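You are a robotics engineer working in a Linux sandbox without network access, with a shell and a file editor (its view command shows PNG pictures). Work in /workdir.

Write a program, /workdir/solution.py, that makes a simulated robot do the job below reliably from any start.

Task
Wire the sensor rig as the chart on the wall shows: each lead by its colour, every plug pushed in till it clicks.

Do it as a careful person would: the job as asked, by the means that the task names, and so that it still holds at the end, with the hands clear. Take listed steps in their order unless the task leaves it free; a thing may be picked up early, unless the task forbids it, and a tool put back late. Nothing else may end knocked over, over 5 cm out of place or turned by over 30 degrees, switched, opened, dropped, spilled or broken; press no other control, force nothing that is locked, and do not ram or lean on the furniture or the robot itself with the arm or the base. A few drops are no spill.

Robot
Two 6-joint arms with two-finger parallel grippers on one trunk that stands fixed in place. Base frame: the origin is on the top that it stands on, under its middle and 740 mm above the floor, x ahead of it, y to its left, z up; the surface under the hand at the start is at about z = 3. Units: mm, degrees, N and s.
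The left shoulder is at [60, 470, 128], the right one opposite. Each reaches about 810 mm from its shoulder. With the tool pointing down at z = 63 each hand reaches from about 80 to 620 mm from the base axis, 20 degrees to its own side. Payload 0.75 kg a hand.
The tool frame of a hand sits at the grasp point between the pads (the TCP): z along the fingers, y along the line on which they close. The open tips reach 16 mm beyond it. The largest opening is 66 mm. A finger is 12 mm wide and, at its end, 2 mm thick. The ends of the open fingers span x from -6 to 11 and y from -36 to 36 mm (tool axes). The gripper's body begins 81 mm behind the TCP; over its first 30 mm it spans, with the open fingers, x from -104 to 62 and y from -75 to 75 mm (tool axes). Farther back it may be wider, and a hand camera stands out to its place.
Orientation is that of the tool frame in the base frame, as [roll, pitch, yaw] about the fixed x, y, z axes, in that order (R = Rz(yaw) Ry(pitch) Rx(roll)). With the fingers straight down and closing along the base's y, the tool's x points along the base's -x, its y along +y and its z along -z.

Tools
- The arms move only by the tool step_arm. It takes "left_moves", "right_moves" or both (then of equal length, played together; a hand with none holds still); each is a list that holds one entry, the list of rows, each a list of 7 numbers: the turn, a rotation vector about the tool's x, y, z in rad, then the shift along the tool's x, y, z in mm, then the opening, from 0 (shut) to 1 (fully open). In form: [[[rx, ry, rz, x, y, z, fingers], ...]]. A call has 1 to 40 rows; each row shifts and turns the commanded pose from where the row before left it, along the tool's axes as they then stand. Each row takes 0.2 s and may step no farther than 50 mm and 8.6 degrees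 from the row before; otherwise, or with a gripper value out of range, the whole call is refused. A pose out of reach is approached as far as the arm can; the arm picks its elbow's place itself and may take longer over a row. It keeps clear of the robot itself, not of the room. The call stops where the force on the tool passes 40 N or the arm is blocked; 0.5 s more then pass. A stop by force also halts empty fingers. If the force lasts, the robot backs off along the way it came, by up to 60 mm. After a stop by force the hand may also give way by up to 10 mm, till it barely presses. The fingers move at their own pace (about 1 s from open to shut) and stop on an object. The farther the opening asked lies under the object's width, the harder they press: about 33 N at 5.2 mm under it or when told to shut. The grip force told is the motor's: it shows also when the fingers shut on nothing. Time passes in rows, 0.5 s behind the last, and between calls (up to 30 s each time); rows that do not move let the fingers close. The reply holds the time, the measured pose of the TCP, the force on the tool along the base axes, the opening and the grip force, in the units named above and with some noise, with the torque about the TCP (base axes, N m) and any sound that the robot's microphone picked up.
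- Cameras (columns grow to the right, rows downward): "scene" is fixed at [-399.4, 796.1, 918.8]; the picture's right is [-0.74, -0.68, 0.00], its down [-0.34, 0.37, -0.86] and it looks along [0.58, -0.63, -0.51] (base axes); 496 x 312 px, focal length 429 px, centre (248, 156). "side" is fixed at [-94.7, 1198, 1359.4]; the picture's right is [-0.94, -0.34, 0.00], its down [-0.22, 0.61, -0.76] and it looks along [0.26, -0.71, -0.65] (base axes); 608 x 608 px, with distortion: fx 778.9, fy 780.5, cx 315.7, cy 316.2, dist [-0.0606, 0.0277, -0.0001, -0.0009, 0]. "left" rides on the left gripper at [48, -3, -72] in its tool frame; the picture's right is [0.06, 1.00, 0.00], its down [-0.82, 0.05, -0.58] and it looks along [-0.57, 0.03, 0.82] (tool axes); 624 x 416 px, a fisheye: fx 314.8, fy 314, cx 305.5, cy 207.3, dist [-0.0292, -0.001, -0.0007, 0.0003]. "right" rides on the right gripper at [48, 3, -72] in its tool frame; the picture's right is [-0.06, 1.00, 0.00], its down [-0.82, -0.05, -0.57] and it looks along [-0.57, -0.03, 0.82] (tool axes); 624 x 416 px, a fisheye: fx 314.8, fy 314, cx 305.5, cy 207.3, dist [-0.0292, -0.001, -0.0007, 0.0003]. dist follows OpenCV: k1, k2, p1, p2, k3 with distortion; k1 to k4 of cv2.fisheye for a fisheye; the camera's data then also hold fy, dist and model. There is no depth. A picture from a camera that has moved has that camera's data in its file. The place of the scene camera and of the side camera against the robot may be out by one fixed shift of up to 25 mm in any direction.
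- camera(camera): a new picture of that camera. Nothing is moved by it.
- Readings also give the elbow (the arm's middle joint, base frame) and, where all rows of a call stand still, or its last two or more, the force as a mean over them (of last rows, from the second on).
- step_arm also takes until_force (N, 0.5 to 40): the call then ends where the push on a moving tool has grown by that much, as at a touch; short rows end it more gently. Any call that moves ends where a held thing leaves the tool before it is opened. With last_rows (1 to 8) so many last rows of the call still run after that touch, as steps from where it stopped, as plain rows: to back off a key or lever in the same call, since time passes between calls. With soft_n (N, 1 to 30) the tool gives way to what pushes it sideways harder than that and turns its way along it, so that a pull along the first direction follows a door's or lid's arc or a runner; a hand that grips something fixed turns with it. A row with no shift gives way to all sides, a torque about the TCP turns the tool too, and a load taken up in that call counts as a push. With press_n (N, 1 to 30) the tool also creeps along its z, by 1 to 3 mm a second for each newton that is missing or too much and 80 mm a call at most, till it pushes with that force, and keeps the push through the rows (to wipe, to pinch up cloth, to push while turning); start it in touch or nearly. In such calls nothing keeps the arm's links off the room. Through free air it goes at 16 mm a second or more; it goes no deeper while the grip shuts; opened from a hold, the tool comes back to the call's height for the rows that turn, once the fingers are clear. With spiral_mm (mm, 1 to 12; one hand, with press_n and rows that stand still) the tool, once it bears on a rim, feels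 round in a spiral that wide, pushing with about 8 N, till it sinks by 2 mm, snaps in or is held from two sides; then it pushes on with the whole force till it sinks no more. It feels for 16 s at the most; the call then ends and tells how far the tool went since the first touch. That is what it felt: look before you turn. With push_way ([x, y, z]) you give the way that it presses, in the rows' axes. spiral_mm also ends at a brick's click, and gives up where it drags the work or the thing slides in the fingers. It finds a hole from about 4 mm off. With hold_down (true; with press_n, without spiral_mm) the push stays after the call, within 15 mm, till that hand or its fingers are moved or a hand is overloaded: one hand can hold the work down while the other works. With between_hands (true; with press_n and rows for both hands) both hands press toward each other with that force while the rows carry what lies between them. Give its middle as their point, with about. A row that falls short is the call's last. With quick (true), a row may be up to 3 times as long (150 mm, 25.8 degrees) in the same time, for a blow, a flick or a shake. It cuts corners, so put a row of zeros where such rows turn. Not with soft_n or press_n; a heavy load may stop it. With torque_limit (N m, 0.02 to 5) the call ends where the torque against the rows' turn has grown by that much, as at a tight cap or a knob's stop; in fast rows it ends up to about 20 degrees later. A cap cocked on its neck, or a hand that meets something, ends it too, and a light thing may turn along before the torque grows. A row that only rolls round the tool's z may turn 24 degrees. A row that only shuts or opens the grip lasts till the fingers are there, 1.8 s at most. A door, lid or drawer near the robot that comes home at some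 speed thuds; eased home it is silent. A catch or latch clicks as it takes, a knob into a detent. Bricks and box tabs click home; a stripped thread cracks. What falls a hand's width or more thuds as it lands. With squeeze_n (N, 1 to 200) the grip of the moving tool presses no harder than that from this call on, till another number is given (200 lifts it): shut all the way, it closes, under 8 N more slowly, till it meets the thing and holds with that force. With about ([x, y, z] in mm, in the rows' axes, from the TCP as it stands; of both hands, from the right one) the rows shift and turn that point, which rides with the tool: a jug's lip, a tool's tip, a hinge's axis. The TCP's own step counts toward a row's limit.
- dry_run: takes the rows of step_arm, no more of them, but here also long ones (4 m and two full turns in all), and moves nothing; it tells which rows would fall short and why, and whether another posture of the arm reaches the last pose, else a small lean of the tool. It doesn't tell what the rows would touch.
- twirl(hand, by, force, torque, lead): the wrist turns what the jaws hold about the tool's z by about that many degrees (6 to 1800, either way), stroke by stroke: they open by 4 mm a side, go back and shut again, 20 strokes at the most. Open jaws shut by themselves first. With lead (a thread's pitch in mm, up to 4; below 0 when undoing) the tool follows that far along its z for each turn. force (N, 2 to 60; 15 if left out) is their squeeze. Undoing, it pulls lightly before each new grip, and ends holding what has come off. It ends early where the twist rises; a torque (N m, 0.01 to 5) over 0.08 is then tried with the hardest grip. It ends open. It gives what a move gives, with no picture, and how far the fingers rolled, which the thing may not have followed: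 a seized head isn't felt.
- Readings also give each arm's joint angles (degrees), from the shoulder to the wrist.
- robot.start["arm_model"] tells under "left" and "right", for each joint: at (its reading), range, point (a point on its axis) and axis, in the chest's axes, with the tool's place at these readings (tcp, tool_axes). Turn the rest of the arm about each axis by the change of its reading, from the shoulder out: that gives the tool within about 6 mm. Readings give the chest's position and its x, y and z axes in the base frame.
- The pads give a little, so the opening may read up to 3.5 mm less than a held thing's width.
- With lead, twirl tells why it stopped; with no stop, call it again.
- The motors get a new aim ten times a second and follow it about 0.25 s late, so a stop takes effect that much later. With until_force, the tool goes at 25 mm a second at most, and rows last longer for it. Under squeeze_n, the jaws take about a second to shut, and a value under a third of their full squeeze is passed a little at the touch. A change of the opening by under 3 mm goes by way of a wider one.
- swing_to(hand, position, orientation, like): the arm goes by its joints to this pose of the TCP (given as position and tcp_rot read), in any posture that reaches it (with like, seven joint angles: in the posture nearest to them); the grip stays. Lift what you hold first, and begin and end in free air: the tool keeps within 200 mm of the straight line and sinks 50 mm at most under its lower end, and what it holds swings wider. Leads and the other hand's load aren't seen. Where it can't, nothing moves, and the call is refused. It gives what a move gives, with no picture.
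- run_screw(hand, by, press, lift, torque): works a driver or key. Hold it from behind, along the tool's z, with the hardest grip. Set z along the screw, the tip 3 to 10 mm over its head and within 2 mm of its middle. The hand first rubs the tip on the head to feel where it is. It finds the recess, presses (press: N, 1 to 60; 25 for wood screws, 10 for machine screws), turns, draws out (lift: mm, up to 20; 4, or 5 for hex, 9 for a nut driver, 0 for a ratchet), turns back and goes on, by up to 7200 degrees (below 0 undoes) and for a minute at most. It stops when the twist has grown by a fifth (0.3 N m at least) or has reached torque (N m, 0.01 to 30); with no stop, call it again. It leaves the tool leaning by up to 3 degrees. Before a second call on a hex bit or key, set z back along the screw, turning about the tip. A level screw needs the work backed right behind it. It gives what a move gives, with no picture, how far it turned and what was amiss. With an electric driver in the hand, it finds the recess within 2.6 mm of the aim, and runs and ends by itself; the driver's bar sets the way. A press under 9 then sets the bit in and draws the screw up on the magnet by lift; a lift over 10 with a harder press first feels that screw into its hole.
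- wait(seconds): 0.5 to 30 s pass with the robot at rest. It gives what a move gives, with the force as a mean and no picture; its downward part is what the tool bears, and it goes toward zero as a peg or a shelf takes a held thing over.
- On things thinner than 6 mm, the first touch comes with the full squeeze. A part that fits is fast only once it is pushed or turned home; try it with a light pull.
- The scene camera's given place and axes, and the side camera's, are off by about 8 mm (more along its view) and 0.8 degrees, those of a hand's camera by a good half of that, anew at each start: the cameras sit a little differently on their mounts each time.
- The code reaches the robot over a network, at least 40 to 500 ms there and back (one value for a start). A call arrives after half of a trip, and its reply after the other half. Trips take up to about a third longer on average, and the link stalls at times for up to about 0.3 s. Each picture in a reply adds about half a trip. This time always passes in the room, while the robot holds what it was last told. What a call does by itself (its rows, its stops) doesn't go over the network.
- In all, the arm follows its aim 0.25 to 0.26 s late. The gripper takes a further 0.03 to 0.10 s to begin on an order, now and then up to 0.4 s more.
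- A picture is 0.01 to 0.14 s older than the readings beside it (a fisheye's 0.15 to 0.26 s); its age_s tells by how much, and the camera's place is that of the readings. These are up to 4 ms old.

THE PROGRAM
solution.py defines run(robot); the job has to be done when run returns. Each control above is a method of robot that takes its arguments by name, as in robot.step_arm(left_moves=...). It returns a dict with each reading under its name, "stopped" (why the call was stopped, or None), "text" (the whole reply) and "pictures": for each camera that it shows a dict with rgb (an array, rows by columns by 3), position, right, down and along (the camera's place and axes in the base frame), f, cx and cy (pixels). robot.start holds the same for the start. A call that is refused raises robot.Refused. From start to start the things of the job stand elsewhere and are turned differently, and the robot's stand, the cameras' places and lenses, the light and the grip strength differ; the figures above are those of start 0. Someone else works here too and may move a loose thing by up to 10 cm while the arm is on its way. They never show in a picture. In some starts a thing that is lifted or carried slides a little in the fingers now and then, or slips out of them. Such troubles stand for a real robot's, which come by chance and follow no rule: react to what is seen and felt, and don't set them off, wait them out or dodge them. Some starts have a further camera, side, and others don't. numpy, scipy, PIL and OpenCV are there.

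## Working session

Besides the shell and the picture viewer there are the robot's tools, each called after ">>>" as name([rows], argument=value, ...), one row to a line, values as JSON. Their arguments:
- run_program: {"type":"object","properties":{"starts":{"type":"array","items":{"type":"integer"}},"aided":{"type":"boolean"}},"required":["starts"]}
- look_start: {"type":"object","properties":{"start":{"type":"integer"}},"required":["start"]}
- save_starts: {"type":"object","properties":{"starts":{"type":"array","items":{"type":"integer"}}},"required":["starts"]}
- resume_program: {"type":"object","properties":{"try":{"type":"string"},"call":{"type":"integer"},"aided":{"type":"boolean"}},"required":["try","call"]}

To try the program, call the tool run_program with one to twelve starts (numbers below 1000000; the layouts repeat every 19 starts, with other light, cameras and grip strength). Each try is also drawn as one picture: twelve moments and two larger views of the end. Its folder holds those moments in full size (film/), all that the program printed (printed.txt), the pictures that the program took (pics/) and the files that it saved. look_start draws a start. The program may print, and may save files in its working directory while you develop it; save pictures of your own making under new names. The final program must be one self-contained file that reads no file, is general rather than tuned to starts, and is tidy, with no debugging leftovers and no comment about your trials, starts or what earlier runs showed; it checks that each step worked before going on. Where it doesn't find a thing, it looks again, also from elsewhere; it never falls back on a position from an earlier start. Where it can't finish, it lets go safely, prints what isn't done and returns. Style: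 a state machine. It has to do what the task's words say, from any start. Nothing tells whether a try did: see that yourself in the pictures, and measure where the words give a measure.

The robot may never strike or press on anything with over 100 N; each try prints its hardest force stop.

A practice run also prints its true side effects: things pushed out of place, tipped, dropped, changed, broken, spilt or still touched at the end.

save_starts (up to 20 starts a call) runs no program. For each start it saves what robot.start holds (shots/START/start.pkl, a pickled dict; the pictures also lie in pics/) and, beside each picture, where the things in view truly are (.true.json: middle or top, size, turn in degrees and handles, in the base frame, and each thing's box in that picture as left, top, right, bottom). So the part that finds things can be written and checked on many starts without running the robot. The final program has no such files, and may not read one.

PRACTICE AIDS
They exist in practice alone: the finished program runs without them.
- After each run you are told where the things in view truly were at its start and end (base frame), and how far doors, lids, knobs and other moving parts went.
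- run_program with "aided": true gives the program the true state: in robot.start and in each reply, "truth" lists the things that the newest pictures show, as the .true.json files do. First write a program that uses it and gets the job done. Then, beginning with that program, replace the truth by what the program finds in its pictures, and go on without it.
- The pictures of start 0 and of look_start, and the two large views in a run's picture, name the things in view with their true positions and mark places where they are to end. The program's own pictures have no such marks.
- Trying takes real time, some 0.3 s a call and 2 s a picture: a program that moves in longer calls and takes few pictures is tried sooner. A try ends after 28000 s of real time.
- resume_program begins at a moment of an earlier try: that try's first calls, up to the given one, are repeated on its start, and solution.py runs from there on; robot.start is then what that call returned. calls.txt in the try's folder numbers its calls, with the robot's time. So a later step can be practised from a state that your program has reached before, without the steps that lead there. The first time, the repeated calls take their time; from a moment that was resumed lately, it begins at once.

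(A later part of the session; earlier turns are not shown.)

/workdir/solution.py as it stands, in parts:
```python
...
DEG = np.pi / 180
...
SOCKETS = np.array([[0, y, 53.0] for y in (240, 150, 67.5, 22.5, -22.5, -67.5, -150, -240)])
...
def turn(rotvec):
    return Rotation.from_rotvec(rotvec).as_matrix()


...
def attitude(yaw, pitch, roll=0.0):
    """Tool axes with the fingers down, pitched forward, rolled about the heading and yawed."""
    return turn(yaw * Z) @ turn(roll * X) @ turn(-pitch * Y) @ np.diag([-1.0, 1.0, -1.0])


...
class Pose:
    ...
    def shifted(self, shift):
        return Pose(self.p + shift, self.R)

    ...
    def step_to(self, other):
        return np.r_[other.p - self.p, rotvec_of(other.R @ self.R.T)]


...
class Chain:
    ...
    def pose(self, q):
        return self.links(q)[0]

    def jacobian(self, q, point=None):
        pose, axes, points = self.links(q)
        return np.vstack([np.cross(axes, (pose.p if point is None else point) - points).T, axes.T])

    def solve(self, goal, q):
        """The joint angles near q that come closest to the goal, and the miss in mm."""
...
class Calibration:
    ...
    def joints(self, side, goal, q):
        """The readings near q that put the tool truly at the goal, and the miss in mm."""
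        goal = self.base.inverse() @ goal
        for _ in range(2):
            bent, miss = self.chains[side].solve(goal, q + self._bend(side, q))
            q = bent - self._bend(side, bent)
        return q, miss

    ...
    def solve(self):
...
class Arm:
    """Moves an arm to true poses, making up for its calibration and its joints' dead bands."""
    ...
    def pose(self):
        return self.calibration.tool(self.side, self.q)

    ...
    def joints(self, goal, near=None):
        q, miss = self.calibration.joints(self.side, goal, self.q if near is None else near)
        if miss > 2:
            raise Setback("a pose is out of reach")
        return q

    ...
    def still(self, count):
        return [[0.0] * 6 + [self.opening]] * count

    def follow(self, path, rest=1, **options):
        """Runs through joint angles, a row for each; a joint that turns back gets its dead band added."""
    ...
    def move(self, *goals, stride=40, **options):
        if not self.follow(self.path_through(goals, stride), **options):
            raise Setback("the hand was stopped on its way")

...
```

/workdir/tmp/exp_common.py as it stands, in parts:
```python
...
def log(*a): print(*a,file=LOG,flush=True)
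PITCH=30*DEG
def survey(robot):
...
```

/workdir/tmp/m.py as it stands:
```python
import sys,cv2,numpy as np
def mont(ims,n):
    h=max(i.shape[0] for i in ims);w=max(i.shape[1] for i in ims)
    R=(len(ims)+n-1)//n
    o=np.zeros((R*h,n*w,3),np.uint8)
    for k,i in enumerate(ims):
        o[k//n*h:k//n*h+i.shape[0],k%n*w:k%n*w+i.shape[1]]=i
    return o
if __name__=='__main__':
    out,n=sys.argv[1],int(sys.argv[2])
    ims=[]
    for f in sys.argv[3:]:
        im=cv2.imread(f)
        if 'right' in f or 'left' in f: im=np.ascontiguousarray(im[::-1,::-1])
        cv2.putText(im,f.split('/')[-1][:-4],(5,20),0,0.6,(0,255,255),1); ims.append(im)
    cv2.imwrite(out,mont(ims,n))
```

>>> run_program(starts=[0], aided=true)

```text
start 0: the program ran to its end; ended at 71 s after 48 calls; force stops 0; side effects: none; picture: runs/005_start0/film.png
truly, at the start (base frame, mm): yellow lead middle [345.0, -97.0, 6.0]; yellow plug middle [469.0, -75.0, 11.0], turned -100.0 degrees; yellow plug middle [456.0, -158.0, 11.0], turned -100.0 degrees; blue lead middle [354.0, 9.0, 6.0]; blue plug middle [474.0, 51.0, 11.0], turned -90.0 degrees; blue plug middle [474.0, -33.0, 11.0], turned -90.0 degrees; orange lead middle [226.0, -284.0, 6.0]; orange plug middle [353.0, -292.0, 11.0], turned -113.0 degrees; orange plug middle [320.0, -369.0, 11.0], turned -113.0 degrees; green lead middle [349.0, -261.0, 7.0]; green plug middle [473.0, -221.0, 11.0], turned -98.0 degrees; green plug middle [461.0, -305.0, 11.0], turned -98.0 degrees; black loupe middle [260.0, 410.0, 20.0], turned -90.0 degrees; red caddy middle [450.0, 290.0, 15.0], turned -90.0 degrees; orange oilstone middle [250.0, 338.0, 13.0], turned 0.0 degrees; marking blue tin middle [260.0, 255.0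, 16.0], turned -90.0 degrees
truly, at the end (base frame, mm): yellow lead middle [372.0, -130.0, 15.0]; yellow plug middle [470.0, -73.0, 10.0], turned -98.0 degrees; yellow plug middle [506.0, -176.0, 50.0], turned -91.0 degrees; blue lead middle [354.0, 9.0, 6.0]; blue plug middle [474.0, 51.0, 11.0], turned -90.0 degrees; blue plug middle [474.0, -33.0, 11.0], turned -90.0 degrees; orange lead middle [226.0, -284.0, 6.0]; orange plug middle [353.0, -292.0, 11.0], turned -113.0 degrees; orange plug middle [320.0, -369.0, 11.0], turned -113.0 degrees; green lead middle [349.0, -261.0, 7.0]; green plug middle [473.0, -221.0, 11.0], turned -98.0 degrees; green plug middle [461.0, -305.0, 11.0], turned -98.0 degrees; black loupe middle [260.0, 410.0, 20.0], turned -90.0 degrees; red caddy middle [450.0, 290.0, 15.0], turned -90.0 degrees; orange oilstone middle [250.0, 338.0, 13.0], turned 0.0 degrees; marking blue tin middle [260.0, 255.0, 16.0], turned -90.0 degrees
```

```bash
cd /workdir; d=$(ls -d runs/* | tail -1); grep -v '^left\|^chest' $d/log.txt; python3 tmp/m.py tmp/a.png 3 $(ls $d/pics/*_right.png | tail -n 6)
```

```text
located True [ 518.65 -203.47   -0.23   -0.01]
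[True, True, True, True] [ 521.23 -200.14   -0.01   -0.  ] [  0.03  -0.24  -0.01   0.27   1.67  -2.9    0.    -0.03   0.03   0.16   0.1    0.    19.82 122.1  156.3   -0.51   0.27  -0.02]
plug [-65.24  40.54  13.03] 0.9444444444444444 0.19321155132743964 True
hover [ 2.65  2.93 -1.23 -0.    0.   -0.  ]
down [-1.33 -1.33  0.01 -0.    0.    0.  ] [1.8 2.3 5.2]
gap 13.7 [-2.62 -0.04  0.11 -0.    0.    0.01]
hold [-15.18   0.34  20.01] [-13.37  -0.17  19.23] [-0.13  1.3  -0.2 ] 0.9444444444444444 0.26355387455741164
standoff 26 tip [-25.46  -1.02  -0.86] d [57.3   0.01 -0.14] hold [-13.41  -0.18  19.16] 0.9305555555555556 True view-model [-0.54  0.18 -1.16] settle [ 1.1  -1.12  0.4 ]
standoff 6 tip [-5.53 -1.82 -1.19] d [57.29  0.05  0.32] hold [-13.38  -0.19  18.96] 0.9166666666666666 True view-model [-0.53 -0.05 -0.95] settle [ 0.94 -1.8  -0.48]
3 [-4.09  0.2  -0.04] [-7.38 -6.03  0.  ] [498.0, -177.0, 52.0] -90.0 91 {'stopped': None}
1 [-2.11  0.83 -0.36] [-6.18 -6.13  1.  ] [500.0, -177.0, 52.0] -90.0 91 {'stopped': None}
-1 [-0.37  0.54 -0.45] [-7.08 -6.03  0.  ] [501.0, -177.0, 52.0] -91.0 92 {'stopped': None}
-3 [ 1.3   0.49 -0.27] [-9.77 -7.44  1.  ] [503.0, -177.0, 52.0] -91.0 92 {'stopped': None}
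-5 [ 2.85  0.27 -1.06] [-10.47  -8.54   2.4 ] [505.0, -177.0, 52.0] -91.0 92 {'stopped': None}
-7 [ 3.71  0.5  -1.15] [-11.17  -8.55   1.6 ] [505.0, -177.0, 52.0] -91.0 92 {'stopped': None}
-9 [ 4.32  0.69 -3.78] [-13.26  -9.35   2.3 ] [506.0, -177.0, 50.0] -91.0 96 {'stopped': None}
-11 [ 4.45  0.68 -4.43] [-13.96  -9.66   1.  ] [506.0, -177.0, 50.0] -91.0 97 {'stopped': None}
-13 [ 5.05  0.78 -6.36] [-17.16 -10.57   0.9 ] [507.0, -177.0, 49.0] -91.0 100 {'stopped': None}
-15 [ 5.65  0.78 -7.5 ] [-19.15 -12.78   3.  ] [507.0, -177.0, 48.0] -90.0 101 {'stopped': None}
-17 [ 6.01  0.84 -8.47] [-20.05 -13.18   3.3 ] [507.0, -177.0, 47.0] -90.0 103 {'stopped': None}
-19 [ 6.31  1.07 -9.32] [-21.75 -13.49   3.1 ] [507.0, -177.0, 47.0] -90.0 104 {'stopped': None}
-21 [  6.64   1.14 -10.67] [-24.74 -13.8    3.6 ] [508.0, -176.0, 46.0] -89.0 106 {'stopped': None}
-23 [  6.84   1.12 -11.3 ] [-26.54 -15.41   3.9 ] [508.0, -176.0, 46.0] -89.0 106 {'stopped': None}
-25 [  7.16   1.23 -11.75] [-28.83 -16.02   4.4 ] [508.0, -176.0, 46.0] -88.0 107 {'stopped': None}
clock: 67.0
right_position: [490.3, -171.6, 53.8]
right_tcp_rot: [179.0, 29.0, 177.5]
right_wrist_force: [-28.9, -15.9, 4.4]
right_mean force: [-28.07, -16.1, 3.77]
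right_ft_torque: [0.05, -0.06, -0.26]
right_finger_gap: 13.8
right_grip_force: 32.6
right_joint angles: [41.9, 25.8, 0.0, 92.8, -28.6, 42.8, 62.1]
right_elbow: [199.7, -345.6, 370.4]
right joints allow a turn about the tool's z of: [110.0, -230.0]
{'name': 'yellow plug', 'centre': [506.0, -176.0, 50.0], 'size': [15.0, 15.0, 55.0], 'yaw': -91.0, 'tilt': 96, 'foot_top_z': [38.0, 62.0]}
```

View /workdir/tmp/a.png

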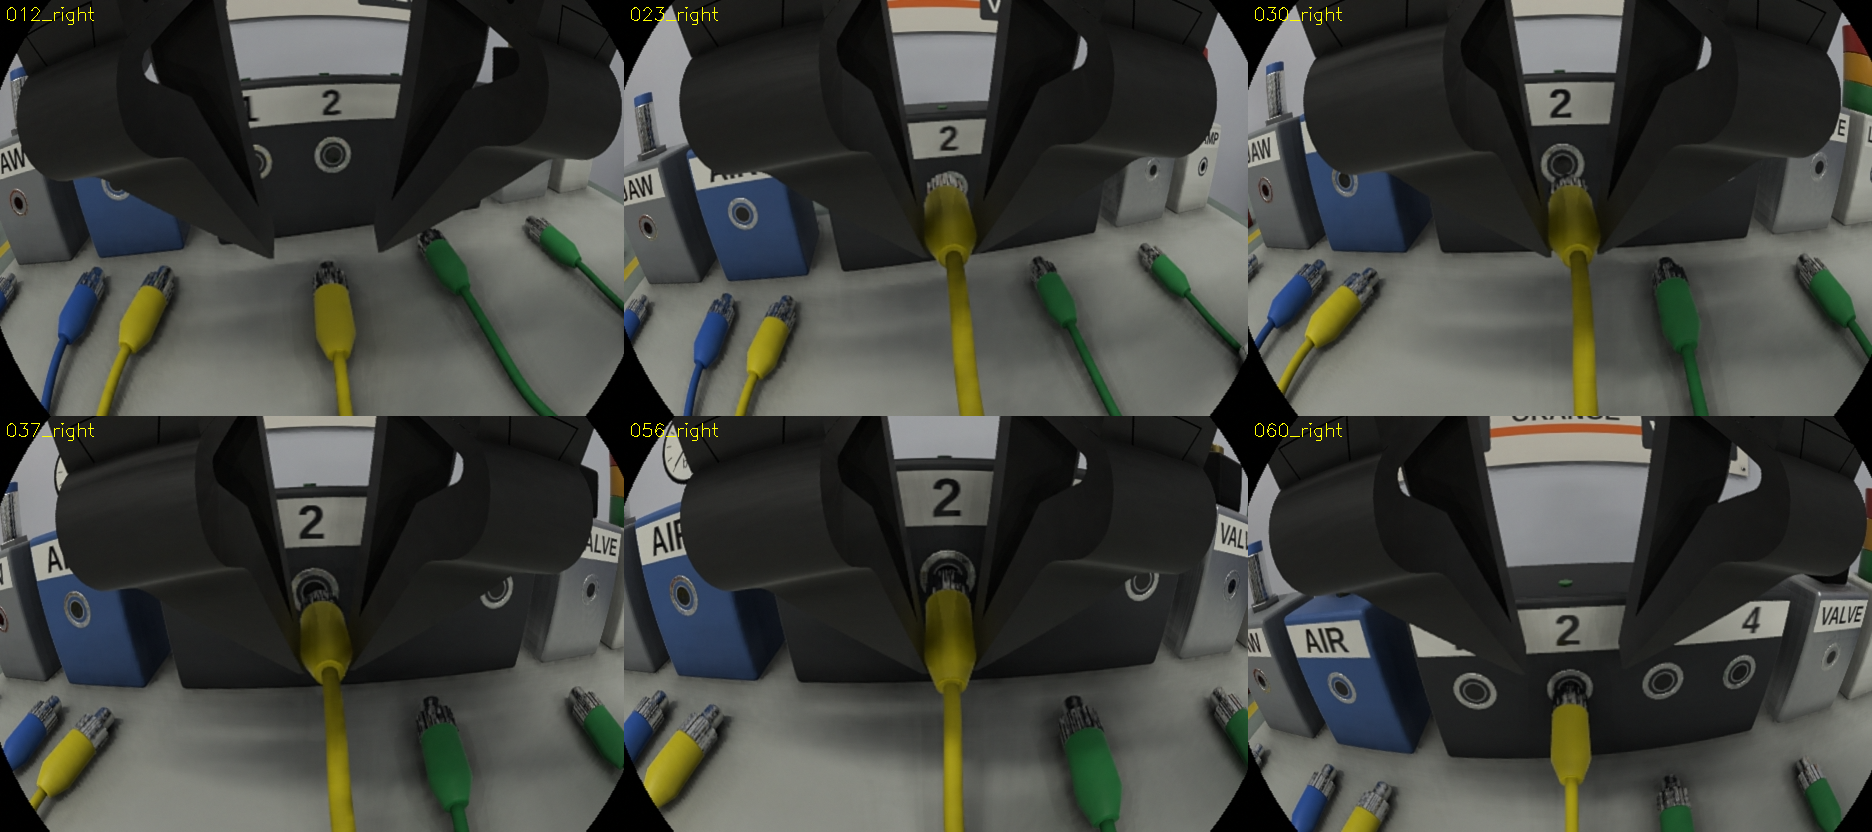

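```bash
cd /workdir; cat >> tmp/exp_common.py <<'E'
TRACE=[]
_send=Arm.send
def send(self,rows,**o):
    if not hasattr(self,'cmd'): self.cmd=self.chain.pose(self.q);self.qc=self.q
    for r in rows: self.cmd=self.cmd@Pose(np.array(r[3:6]),turn(r[:3]))
    self.qc=self.chain.solve(self.cmd,self.qc)[0]
    r=_send(self,rows,**o)
    TRACE.append(dict(qc=self.qc,q=self.q,F=np.array(r[self.side+'_wrist_force']),T=np.array(r[self.side+'_ft_torque']),J=self.chain.jacobian(self.q)))
    return r
Arm.send=send
E
cat src/[1-5]*.py tmp/exp_common.py > solution.py; cat >> solution.py <<'E'
def run(robot):
    cal,a,V=survey(robot)
    for sock in (3,7):
        goal=Pose(SOCKETS[sock]+[-70,0,25],attitude(0,PITCH))
        a.move(goal.shifted(40*Z),goal)
        target=a.joints(goal);signs=np.where(np.linalg.solve(a.chain.jacobian(target),np.r_[X,0,0,0])<0,-1,1);log('signs',signs)
        for mode in range(3):
            for k in range(4):
                ru=signs*a.RUN_UP*(1,1,2)[mode]
                path=[target-ru,target-ru,target-.4*ru,target] if mode==0 else [target-ru]*3+[target-ru*s for s in (.7,.45,.25,.1,0)]
                a.follow(path,rest=1 if mode==0 else 3);log(mode,(a.q-target)/DEG,goal.step_to(a.pose)[:3],'lag',(a.qc-a.q)/DEG)
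            for k in range(2):
                a.send(a.still(3));log('  still',(a.q-target)/DEG,goal.step_to(a.pose)[:3])
        a.move(goal.shifted(40*Z))
    pickle.dump(TRACE,open('trace.pkl','wb'))
E
```

```text
(no output)
```

>>> run_program(starts=[0])

```text
start 0: the program ran to its end; ended at 99 s after 48 calls; force stops 0; side effects: none; picture: runs/006_start0/film.png
truly, at the start (base frame, mm): yellow lead middle [345.0, -97.0, 6.0]; yellow plug middle [469.0, -75.0, 11.0], turned -100.0 degrees; yellow plug middle [456.0, -158.0, 11.0], turned -100.0 degrees; blue lead middle [354.0, 9.0, 6.0]; blue plug middle [474.0, 51.0, 11.0], turned -90.0 degrees; blue plug middle [474.0, -33.0, 11.0], turned -90.0 degrees; orange lead middle [226.0, -284.0, 6.0]; orange plug middle [353.0, -292.0, 11.0], turned -113.0 degrees; orange plug middle [320.0, -369.0, 11.0], turned -113.0 degrees; green lead middle [349.0, -261.0, 7.0]; green plug middle [473.0, -221.0, 11.0], turned -98.0 degrees; green plug middle [461.0, -305.0, 11.0], turned -98.0 degrees; black loupe middle [260.0, 410.0, 20.0], turned -90.0 degrees; red caddy middle [450.0, 290.0, 15.0], turned -90.0 degrees; orange oilstone middle [250.0, 338.0, 13.0], turned 0.0 degrees; marking blue tin middle [260.0, 255.0, 16.0], turned -90.0 degrees
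truly, at the end (base frame, mm): yellow lead middle [345.0, -97.0, 6.0]; yellow plug middle [469.0, -75.0, 11.0], turned -100.0 degrees; yellow plug middle [456.0, -158.0, 11.0], turned -100.0 degrees; blue lead middle [354.0, 9.0, 6.0]; blue plug middle [474.0, 51.0, 11.0], turned -90.0 degrees; blue plug middle [474.0, -33.0, 11.0], turned -90.0 degrees; orange lead middle [226.0, -284.0, 6.0]; orange plug middle [353.0, -292.0, 11.0], turned -113.0 degrees; orange plug middle [320.0, -369.0, 11.0], turned -113.0 degrees; green lead middle [349.0, -261.0, 7.0]; green plug middle [473.0, -221.0, 11.0], turned -98.0 degrees; green plug middle [461.0, -305.0, 11.0], turned -98.0 degrees; black loupe middle [260.0, 410.0, 20.0], turned -90.0 degrees; red caddy middle [450.0, 290.0, 15.0], turned -90.0 degrees; orange oilstone middle [250.0, 338.0, 13.0], turned 0.0 degrees; marking blue tin middle [260.0, 255.0, 16.0], turned -90.0 degrees
```

```bash
cd /workdir; d=$(ls -d runs/* | tail -1); cat $d/log.txt | tail -n +3
```

```text
signs [-1  1 -1  1  1 -1]
0 [ 0.02 -0.24  0.23  0.71 -0.16 -0.55] [-1.97  0.6   0.07] lag [-0.27  0.11 -0.22  0.04 -0.47 -0.19]
0 [-0.07 -0.24  0.5  -0.04 -0.44 -0.25] [-0.81 -0.93 -0.51] lag [-0.2   0.35 -0.72  0.07 -0.03  0.07]
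0 [ 0.18 -0.1   0.25 -0.79  0.1   0.82] [-0.48 -0.86  0.15] lag [-0.38  0.45 -0.97  0.86 -0.13 -0.75]
0 [-0.1   0.54 -0.66  0.42 -0.06 -0.05] [ 2.04  2.21 -1.08] lag [-0.28 -0.08 -0.32  0.46 -0.06 -0.71]
  still [-0.12  0.57 -0.75  0.46 -0.02 -0.12] [ 2.34  2.31 -0.88]
  still [-0.13  0.59 -0.81  0.48  0.01 -0.15] [ 2.53  2.41 -0.78]
1 [-0.12 -0.27  0.03  0.1   0.24 -0.74] [ 0.13 -1.41  1.8 ] lag [-0.14  0.13 -0.2   0.29 -0.37  0.13]
1 [ 0.09 -0.12  0.17  0.03  0.03  0.11] [-1.13 -0.03  0.01] lag [-0.23  0.25 -0.37  0.26 -0.4   0.02]
1 [-0.17  0.07 -0.09  0.25 -0.17 -0.39] [ 0.95 -0.1  -0.2 ] lag [-0.06  0.19 -0.28  0.01 -0.23  0.42]
1 [ 0.07  0.01  0.02 -0.04  0.12  0.49] [-0.53 -0.02 -0.27] lag [-0.13  0.17 -0.31  0.05 -0.34 -0.07]
  still [ 0.02 -0.01  0.04  0.03  0.01  0.39] [-0.34 -0.02 -0.18]
  still [ 0.01  0.01 -0.02  0.06  0.03  0.35] [-0.14  0.08 -0.08]
2 [ 0.15 -0.1   0.23 -0.32 -0.09  0.45] [-0.9   0.16 -0.08] lag [-0.22  0.27 -0.5   0.28 -0.17 -0.37]
2 [-0.16 -0.05  0.03  0.08 -0.15 -0.35] [ 0.76 -0.61  0.3 ] lag [-0.06  0.33 -0.53  0.2  -0.01 -0.03]
2 [ 0.27  0.27 -0.32  0.19  0.46 -0.05] [-1.25  1.68 -0.95] lag [-0.33  0.06 -0.21  0.01 -0.47  0.02]
2 [-0.25 -0.09  0.22  0.07 -0.42 -0.19] [ 0.86 -1.11 -0.31] lag [-0.08  0.14 -0.43 -0.06 -0.05  0.21]
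  still [-0.24 -0.05  0.12  0.07 -0.32 -0.11] [ 1.06 -1.01 -0.11]
  still [-0.25 -0.02  0.06  0.09 -0.29 -0.15] [ 1.26 -0.91 -0.01]
signs [-1  1 -1  1  1 -1]
0 [-0.01  0.06  0.1   0.37 -0.11 -0.66] [-0.44  0.42 -0.89] lag [-0.19  0.45 -0.4  -0.75 -0.25  0.78]
0 [ 0.05  0.02 -0.02  0.49  0.14 -0.3 ] [-0.45  0.93 -0.29] lag [-0.24  0.43 -0.37 -1.23 -0.39  1.07]
0 [ 0.15  0.06 -0.06 -0.59  0.14  0.7 ] [-0.03  0.12 -0.18] lag [-0.39  0.37 -0.31 -0.66 -0.53  0.39]
0 [ 0.04 -0.16  0.22 -0.42 -0.25  0.43] [-0.42 -0.26  0.28] lag [-0.42  0.54 -0.54 -0.23 -0.29 -0.05]
  still [ 0.02 -0.17  0.22 -0.46 -0.34  0.46] [-0.11 -0.37  0.48]
  still [-0.02 -0.2   0.17 -0.38 -0.26  0.34] [-0.02 -0.56  0.87]
1 [-0.38  0.03 -0.04  0.99  0.   -0.96] [ 0.15 -1.19 -0.1 ] lag [ 0.01  0.55 -0.45 -1.25 -0.28  1.  ]
1 [ 0.17 -0.08  0.24 -1.1  -0.06  0.77] [-1.02 -0.44 -0.59] lag [-0.16  0.63 -0.69 -0.18 -0.21  0.25]
1 [-0.01  0.28 -0.46  0.85  0.27 -0.36] [1.55 1.17 0.22] lag [-0.15  0.34 -0.23 -1.   -0.47  0.58]
1 [ 0.06 -0.16  0.43 -0.61 -0.43  0.22] [-1.11 -0.38 -0.62] lag [-0.21  0.51 -0.66 -0.43 -0.04  0.4 ]
  still [ 0.08 -0.16  0.43 -0.84 -0.51  0.53] [-0.8  -0.51 -0.42]
  still [ 0.07 -0.1   0.35 -0.83 -0.49  0.51] [-0.41 -0.51 -0.42]
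2 [ 0.05 -0.25  0.04  0.56  0.55 -0.63] [-1.86  0.74  0.42] lag [-0.27  0.69 -0.62 -0.76 -0.53  0.72]
2 [-0.13  0.06 -0.09  0.58 -0.26 -0.3 ] [1.17 0.15 0.48] lag [-0.14  0.63 -0.54 -1.37 -0.26  1.06]
2 [-0.07  0.01 -0.02 -0.06  0.1   0.19] [-0.14 -0.62 -0.09] lag [-0.07  0.63 -0.52 -1.31 -0.35  0.87]
2 [ 0.14  0.15  0.06 -0.66 -0.27  0.68] [ 0.39  0.2  -0.79] lag [-0.21  0.48 -0.58 -0.66 -0.08  0.2 ]
  still [ 0.13  0.13  0.05 -0.7  -0.34  0.69] [ 0.69  0.1  -0.5 ]
  still [ 0.06  0.16  0.02 -0.62 -0.34  0.56] [ 0.89 -0.18 -0.5 ]
```

```bash
cd /workdir && ls src tmp runs && wc -l src/* && cat src/10_geometry.py src/20_calibration.py
```

```text
runs:
002_start0
003_start0
004_start0
004_start4
004_start7
005_start0
006_start0

src:
10_geometry.py
20_calibration.py
30_rig.py
40_plugs.py
50_arm.py

tmp:
a.png
base.py
d0.pkl
d4.pkl
d7.pkl
exp_common.py
geo.py
kin.py
m.py
m_right0.png
m_right1.png
m_scene0.png
m_scene1.png
m_side0.png
m_side1.png
mont.py
mount.py
plug0.py
rig0.py
t1.py
t10.py
t11.py
t2.py
t3.py
t4.py
t5.py
t6.py
t7.py
t8.py
t9.py
  226 src/10_geometry.py
  209 src/20_calibration.py
  155 src/30_rig.py
  127 src/40_plugs.py
  133 src/50_arm.py
  850 total
"""Wires the sensor rig as the chart on the wall shows.

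A hand camera finds the rig, and the rig's face then serves as a calibration target for the
arm and its camera. The chart is read by matching its words to the labels on the rig. Each
plug is then found, picked up, measured in the fingers, lined up with its socket and pushed home.

Unless said otherwise, places are in the rig's frame: the origin is on the bench under the
middle of the hub's face, x goes into the rig, y to the left and z up. Units: mm, N, radians.
"""
import copy
import itertools
from dataclasses import dataclass

import cv2
import numpy as np
from scipy import ndimage
from scipy.spatial.transform import Rotation

X, Y, Z = np.eye(3)
DEG = np.pi / 180

# The rig's face.
SOCKETS = np.array([[0, y, 53.0] for y in (240, 150, 67.5, 22.5, -22.5, -67.5, -150, -240)])
HUB_PORTS = (2, 3, 4, 5)
DEVICES = (0, 1, 6, 7)
HOLE_RADIUS, RING_INNER, RING_OUTER = 4.8, 7.6, 10.5
LABEL_BOTTOM, LABEL_TOP = 72.8, 93.0

# A plug. Its place is the middle of the front rim of its coloured body.
HUES = {"blue": 220, "green": 135, "yellow": 54, "orange": 20}
PLUG_RADIUS, REAR_RADIUS = 7.45, 4.1
BODY_LENGTH, TAPER_LENGTH = 22.4, 10.5
NOSE_REACH = 22.0
MAT_Z = 3.0
LYING_Z = MAT_Z + 7.6

# Corners of a finger in the tool frame; y counts outward from the finger's inner face.
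TIP_NEAR, TIP_FAR = np.array([7.7, 0, 16.5]), np.array([-2.45, 0, 16.6])
FINGER_FAR, FINGER_NEAR = np.array([-9.25, 0, -25]), np.array([14.0, 9.3, -10])
TIP_THICKNESS = 1.3
FULL_GAP = 66.0


# ---------------------------------------------------------------- geometry

def unit(v):
    return v / np.linalg.norm(v, axis=-1, keepdims=True)


def turn(rotvec):
    return Rotation.from_rotvec(rotvec).as_matrix()


def rotvec_of(R):
    return Rotation.from_matrix(R).as_rotvec()


def nearest_rotation(M):
    u, _, vt = np.linalg.svd(M)
    return u @ vt


def axes_along(direction):
    """Axes with x along the direction and y level."""
    left = unit(np.cross(Z, direction))
    return np.column_stack([direction, left, np.cross(direction, left)])


def heading(direction):
    return float(np.arctan2(direction[1], direction[0]))


def attitude(yaw, pitch, roll=0.0):
    """Tool axes with the fingers down, pitched forward, rolled about the heading and yawed."""
    return turn(yaw * Z) @ turn(roll * X) @ turn(-pitch * Y) @ np.diag([-1.0, 1.0, -1.0])


def grid(origin, across, down, width, height):
    return (origin + np.arange(width)[None, :, None] * across
            + np.arange(height)[:, None, None] * down)


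@dataclass
class Pose:
    p: np.ndarray
    R: np.ndarray

    def __matmul__(self, other):
        return Pose(self.p + self.R @ other.p, self.R @ other.R)

    def inverse(self):
        return Pose(-self.R.T @ self.p, self.R.T)

    def apply(self, points):
        return points @ self.R.T + self.p

    def shifted(self, shift):
        return Pose(self.p + shift, self.R)

    def nudged(self, step):
        """Shifted by step[:3] and turned about its own origin by step[3:]."""
        return Pose(self.p + step[:3], turn(step[3:]) @ self.R)

    def step_to(self, other):
        return np.r_[other.p - self.p, rotvec_of(other.R @ self.R.T)]


class View:
    """A fisheye picture, white-balanced, with the pose of its camera."""

    def __init__(self, picture):
        self.focal = np.array([picture["f"], picture.get("fy", picture["f"])])
        self.centre = np.array([picture["cx"], picture["cy"]])
        self.dist = np.asarray(picture["dist"], float)
        axes = np.column_stack([picture["right"], picture["down"], picture["along"]])
        self.reported = Pose(np.asarray(picture["position"], float), nearest_rotation(axes))
        self.pose = self.reported
        self.tool = None
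        self.located = False
        rgb = np.asarray(picture["rgb"], np.float32)
        sample = rgb[::3, ::3].reshape(-1, 3)
        level = sample.mean(1)
        neutral = (level > 70) & (level < 235) & (np.ptp(sample, axis=1) < 0.3 * level)
        if neutral.sum() > 50:
            rgb = rgb / np.median(sample[neutral] / level[neutral, None], axis=0)
        self.rgb = rgb
        self.grey = rgb.mean(2)
        self._chroma = {}

    def chroma(self, colour):
        if colour not in self._chroma:
            self._chroma[colour] = chroma(self.rgb, colour)
        return self._chroma[colour]

    def _stretch(self, angle):
        a2, k = angle * angle, self.dist
        return 1 + a2 * (k[0] + a2 * (k[1] + a2 * (k[2] + a2 * k[3])))

    def project(self, points, pose=None):
        pose = pose or self.pose
        q = (points - pose.p) @ pose.R
        radius = np.hypot(q[..., 0], q[..., 1]) + 1e-9
        angle = np.minimum(np.arctan2(radius, q[..., 2]), 1.5)
        return q[..., :2] * (angle * self._stretch(angle) / radius)[..., None] * self.focal + self.centre

    def rays(self, pixels):
        m = (pixels - self.centre) / self.focal
        radius = np.hypot(m[..., 0], m[..., 1]) + 1e-12
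        angle = radius
        for _ in range(8):
            angle = radius / self._stretch(angle)
        own = np.concatenate([m * (np.sin(angle) / radius)[..., None], np.cos(angle)[..., None]], -1)
        return own @ self.pose.R.T

    def inside(self, pixels, margin=5):
        height, width = self.grey.shape
        in_lens = np.linalg.norm((pixels - self.centre) / self.focal, axis=-1) < 0.97
        return (in_lens & (pixels[..., 0] > margin) & (pixels[..., 0] < width - 1 - margin)
                & (pixels[..., 1] > margin) & (pixels[..., 1] < height - 1 - margin))

    def sample(self, image, points):
        """The image's values at a 2-d array of points in space."""
        pixels = self.project(points).astype(np.float32)
        return cv2.remap(image, pixels[..., 0], pixels[..., 1], cv2.INTER_LINEAR)

    def pose_jacobian(self, points, pose):
        """The points' pixels and how they move when the camera's pose is nudged."""
        pixels = self.project(points, pose)
        steps = np.diag([0.05] * 3 + [1e-4] * 3)
        columns = [(self.project(points, pose.nudged(s)) - pixels) / s.sum() for s in steps]
        return pixels, np.stack(columns, -1)


def chroma(rgb, colour):
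    """How strongly each pixel shows a lead's colour; greys and other hues give zero."""
    a = rgb[..., 0] - 0.5 * (rgb[..., 1] + rgb[..., 2])
    b = 0.866 * (rgb[..., 1] - rgb[..., 2])
    cos, sin = np.cos(HUES[colour] * DEG), np.sin(HUES[colour] * DEG)
    along, across = a * cos + b * sin, np.abs(b * cos - a * sin)
    return np.maximum(along - 2.5 * np.maximum(across - 0.2 * along - 3, 0), 0).astype(np.float32)


@dataclass
class Edges:
    pixels: np.ndarray
    normals: np.ndarray
    slope: np.ndarray
    before: np.ndarray
    after: np.ndarray

    def misses(self, pixels):
        return ((pixels - self.pixels) * self.normals).sum(-1)


def find_edges(view, image, points, tangents, outward, reach, rising):
    """Searches across an outline, up to reach mm each way, for the steepest step in the image.

    rising is +1 where the image grows brighter outward and -1 where it grows darker.
    """
    start = view.project(points)
    along = unit(view.project(points + 0.1 * tangents) - start + 1e-9)
    normals = np.column_stack([along[:, 1], -along[:, 0]])
    scale = ((view.project(points + outward) - start) * normals).sum(1)
    normals *= np.where(scale < 0, -1, 1)[:, None]
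    span = np.maximum(reach * np.abs(scale), 1.5)
    offsets = np.arange(-np.ceil(span.max()) - 3, np.ceil(span.max()) + 3.1, 0.5)
    line = (start[:, None] + normals[:, None] * offsets[None, :, None]).astype(np.float32)
    profile = cv2.remap(image, line[..., 0], line[..., 1], cv2.INTER_LINEAR, borderMode=cv2.BORDER_REPLICATE)
    slope = 2 * np.reshape(rising, (-1, 1)) * ndimage.gaussian_filter1d(profile, 1.5, axis=1, order=1)
    peak = (slope >= np.roll(slope, 1, 1)) & (slope > np.roll(slope, -1, 1))
    near = np.abs(offsets) <= span[:, None]
    merit = slope * peak * near * np.exp(-0.5 * (offsets / span[:, None]) ** 2)
    rows = np.arange(len(points))
    k = merit[:, 4:-4].argmax(1) + 4
    left, top, right = slope[rows, k - 1], slope[rows, k], slope[rows, k + 1]
    fine = np.clip(0.5 * (left - right) / np.minimum(left - 2 * top + right, -1e-6), -1, 1)
    pixels = start + normals * (offsets[k] + 0.5 * fine)[:, None]
    valid = (merit[rows, k] > 0) & view.inside(pixels)
    return Edges(pixels, normals, top * valid, profile[rows, k - 4], profile[rows, k + 4])


def robust_weights(misses, usable, least=0.3):
    spread = max(least, 1.5 * np.median(np.abs(misses[usable])))
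    return usable / (1 + 0.5 * (misses / spread) ** 2) ** 2 / spread ** 2


# ---------------------------------------------------------------- kinematics and calibration

class Chain:
    """An arm's kinematics in the base frame, as its motors read it."""

    def __init__(self, start, side):
        model = start["arm_model"][side]
        self.used = [i for i, axis in enumerate(model["axis"]) if np.linalg.norm(axis) > 0.5]
        chest = Pose(np.array(start["chest position"], float), np.array(start["chest axes"], float).T)
        self.home = np.radians(model["at"])[self.used]
        self.limits = np.radians(model["range"])[self.used]
        self.points = chest.apply(np.array(model["point"]))[self.used]
        self.axes = unit((np.array(model["axis"]) @ chest.R.T)[self.used])
        self.tool = chest @ Pose(np.array(model["tcp"], float), nearest_rotation(np.array(model["tool_axes"]).T))

    def links(self, q):
        """The tool's pose, and each joint's axis and a point on it."""
        R, shift = np.eye(3), np.zeros(3)
        axes, points = np.empty((6, 3)), np.empty((6, 3))
        for j, joint in enumerate(turn(self.axes * (q - self.home)[:, None])):
            axes[j], points[j] = R @ self.axes[j], R @ self.points[j] + shift
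            R = R @ joint
            shift = points[j] - R @ self.points[j]
        return Pose(shift, R) @ self.tool, axes, points

    def pose(self, q):
        return self.links(q)[0]

    def jacobian(self, q, point=None):
        pose, axes, points = self.links(q)
        return np.vstack([np.cross(axes, (pose.p if point is None else point) - points).T, axes.T])

    def solve(self, goal, q):
        """The joint angles near q that come closest to the goal, and the miss in mm."""
        scale = np.array([1, 1, 1, 200, 200, 200.0])
        for _ in range(40):
            miss = self.pose(q).step_to(goal) * scale
            if np.abs(miss).max() < 0.01:
                break
            J = self.jacobian(q) * scale[:, None]
            step = np.linalg.solve(J.T @ J + 25 * np.eye(6), J.T @ miss)
            q = np.clip(q + step / max(1, np.abs(step).max() / 0.4), *self.limits.T)
        return q, float(np.linalg.norm(miss))

    def loads(self, q):
        """Rough torques (N m) that the arm's own weight puts on its joints."""
        pose, axes, points = self.links(q)
        masses = ((1, 0.8, 0.25 * points[1] + 0.75 * points[2]), (2, 0.75, 0.5 * (points[2] + points[4])),
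                  (5, 0.9, pose.p - 115 * pose.R[:, 2]))
        torques = np.zeros(6)
        for last, mass, centre in masses:
            n = last + 1
            torques[:n] += mass * 9.8e-3 * (np.cross(centre - points[:n], -Z) * axes[:n]).sum(1)
        return torques


class Calibration:
    """Estimates where the rig stands and how each arm and camera differ from their readings.

    Unknowns: the rig's place and yaw in the base frame and, for each arm, the joints' offsets,
    the joints' flex under the arm's weight and the camera's shift and turn on its mount.
    """
    RIG_SPREAD = np.array([70, 150, 2, 8 * DEG])
    ARM_SPREAD = np.r_[np.array([1.2, 1.2, 1.2, 3, 2, 3]) * DEG, np.array([1e-3, 0.2, 0.3, 0.3, 0.3, 1e-3]) * DEG,
                       [5.0] * 3, [0.6 * DEG] * 3]
    UNMODELLED = np.diag(np.r_[[0.6] * 3, [0.12 * DEG] * 3] ** 2)

    def __init__(self, start):
        self.chains, self.mounts, self.first = {}, {}, {}
        for n, side in enumerate(("right", "left")):
            self.chains[side] = Chain(start, side)
            self.mounts[side] = read_pose(start, side).inverse() @ View(start["pictures"][side]).reported
            self.first[side] = 4 + 18 * n
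        self.prior = np.zeros(40)
        self.prior_weight = np.diag(np.r_[self.RIG_SPREAD, self.ARM_SPREAD, self.ARM_SPREAD] ** -2.0)
        self.x = self.prior.copy()
        self.covariance = np.linalg.inv(self.prior_weight)
        self.sightings = []

    def assume_rig(self, x, y):
        self.sightings = []
        self.prior[:2] = x, y
        self.x = self.prior.copy()
        self.covariance = np.linalg.inv(self.prior_weight)

    @property
    def base(self):
        """The base frame, seen from the rig's."""
        return Pose(self.x[:3], turn(self.x[3] * Z)).inverse()

    def _part(self, side, part):
        return slice(self.first[side] + 6 * part, self.first[side] + 6 * part + 6)

    def _bend(self, side, q):
        return self.x[self._part(side, 0)] + self.x[self._part(side, 1)] * self.chains[side].loads(q)

    def mount(self, side):
        return self.mounts[side].nudged(self.x[self._part(side, 2)])

    def tool(self, side, q):
        """The tool's true pose at these readings."""
        return self.base @ self.chains[side].pose(q + self._bend(side, q))

    def joints(self, side, goal, q):
        """The readings near q that put the tool truly at the goal, and the miss in mm."""
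        goal = self.base.inverse() @ goal
        for _ in range(2):
            bent, miss = self.chains[side].solve(goal, q + self._bend(side, q))
            q = bent - self._bend(side, bent)
        return q, miss

    def camera(self, side, q):
        """The camera's true pose at these readings, and its derivative by the unknowns."""
        chain, base = self.chains[side], self.base
        bent = q + self._bend(side, q)
        tool = chain.pose(bent)
        camera = tool @ self.mount(side)
        A = np.zeros((6, len(self.x)))
        J = np.kron(np.eye(2), base.R) @ chain.jacobian(bent, camera.p)
        A[:, self._part(side, 0)] = J
        A[:, self._part(side, 1)] = J * chain.loads(q)
        A[:, self._part(side, 2)] = np.kron(np.eye(2), base.R @ tool.R)
        camera = base @ camera
        A[:3, :3] = -base.R
        A[:, 3] = -np.r_[np.cross(Z, camera.p), Z]
        return camera, A

    def expect(self, side, q):
        camera, A = self.camera(side, q)
        return camera, A @ self.covariance @ A.T + self.UNMODELLED

    def add_mount(self, side, step, weight):
        """Takes in the mount's error as measured from the fingers."""
        part = self._part(side, 2)
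        self.prior[part] = self.x[part] = step
        self.prior_weight[part, part] = weight
        self.solve()

    def add_sighting(self, side, q, pose, weight):
        """Takes in a camera pose measured from the rig's face."""
        self.sightings.append((side, q, pose, weight @ np.linalg.inv(np.eye(6) + self.UNMODELLED @ weight)))
        self.solve()

    def solve(self):
        for _ in range(6):
            H, b = self.prior_weight.copy(), self.prior_weight @ (self.prior - self.x)
            for n, (side, q, pose, weight) in enumerate(self.sightings):
                camera, A = self.camera(side, q)
                miss = camera.step_to(pose)
                if 3 < n < len(self.sightings) - 1:
                    weight = weight / (1 + miss @ weight @ miss / 30)
                H += A.T @ weight @ A
                b += A.T @ weight @ miss
            self.covariance = np.linalg.inv(H)
            step = self.covariance @ b
            self.x = self.x + step
            if step @ H @ step < 20:
                break


def read_pose(reading, side):
    R = Rotation.from_euler("xyz", reading[side + "_tcp_rot"], degrees=True).as_matrix()
    return Pose(np.array(reading[side + "_position"], float), R)


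def finger_outline(gap):
    """Points, tangents and outward directions on the fingertips' outline, in the tool frame."""
    points, tangents, outward = [], [], []
    for sign in (-1, 1):
        sides = ((TIP_NEAR, TIP_FAR, np.linspace(0.15, 0.85, 8), -Y),
                 (TIP_FAR, FINGER_FAR, np.linspace(0.05, 1, 16), -Y),
                 (TIP_NEAR + TIP_THICKNESS * Y, FINGER_NEAR, np.linspace(0.1, 1, 12), X + 0.5 * Z))
        for a, b, shares, out in sides:
            mirror = np.array([1, sign, 1])
            points.append((a + shares[:, None] * (b - a) + 0.5 * gap * Y) * mirror)
            tangents.append(np.tile(unit(b - a) * mirror, (len(shares), 1)))
            outward.append(np.tile(unit(out) * mirror, (len(shares), 1)))
    return np.vstack(points), np.vstack(tangents), np.vstack(outward)


def measure_mount(views, nominal, gap):
    """The camera's error on its mount and the weight of it, from views of the open fingers."""
    view = copy.copy(views[0])
    image = np.max([v.grey for v in views], axis=0)
    points, tangents, outward = finger_outline(gap)
    sight = points - nominal.p
    across = unit(np.cross(tangents, sight))
    across *= np.sign((across * outward).sum(1))[:, None]
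    shifts = np.array(list(itertools.product(np.arange(-15, 15.1, 1.25), repeat=3)))
    view.pose = nominal
    inner = view.sample(image, (points - across)[None] - shifts[:, None])
    outer = view.sample(image, (points + across)[None] - shifts[:, None])
    step = np.r_[shifts[np.clip((outer - inner) / (outer + inner + 10), -0.1, 0.3).mean(1).argmax()], np.zeros(3)]
    prior = np.diag(Calibration.ARM_SPREAD[-6:] ** -2.0)
    for reach in (2, 1.5, 1, 0.7):
        view.pose = nominal.nudged(step)
        edges = find_edges(view, image, points, tangents, across, reach, 1)
        usable = edges.slope > 4
        if usable.sum() < 40:
            return None
        pixels, J = view.pose_jacobian(points, view.pose)
        misses, J = edges.misses(pixels), np.einsum("na,nab->nb", edges.normals, J)
        weighted = J.T * robust_weights(misses, usable) / 8
        step = step - np.linalg.solve(weighted @ J + prior, weighted @ misses + prior @ step)
    if np.mean(usable & (np.abs(misses) < 0.8)) < 0.6:
        return None
    return step, weighted @ J + prior
```

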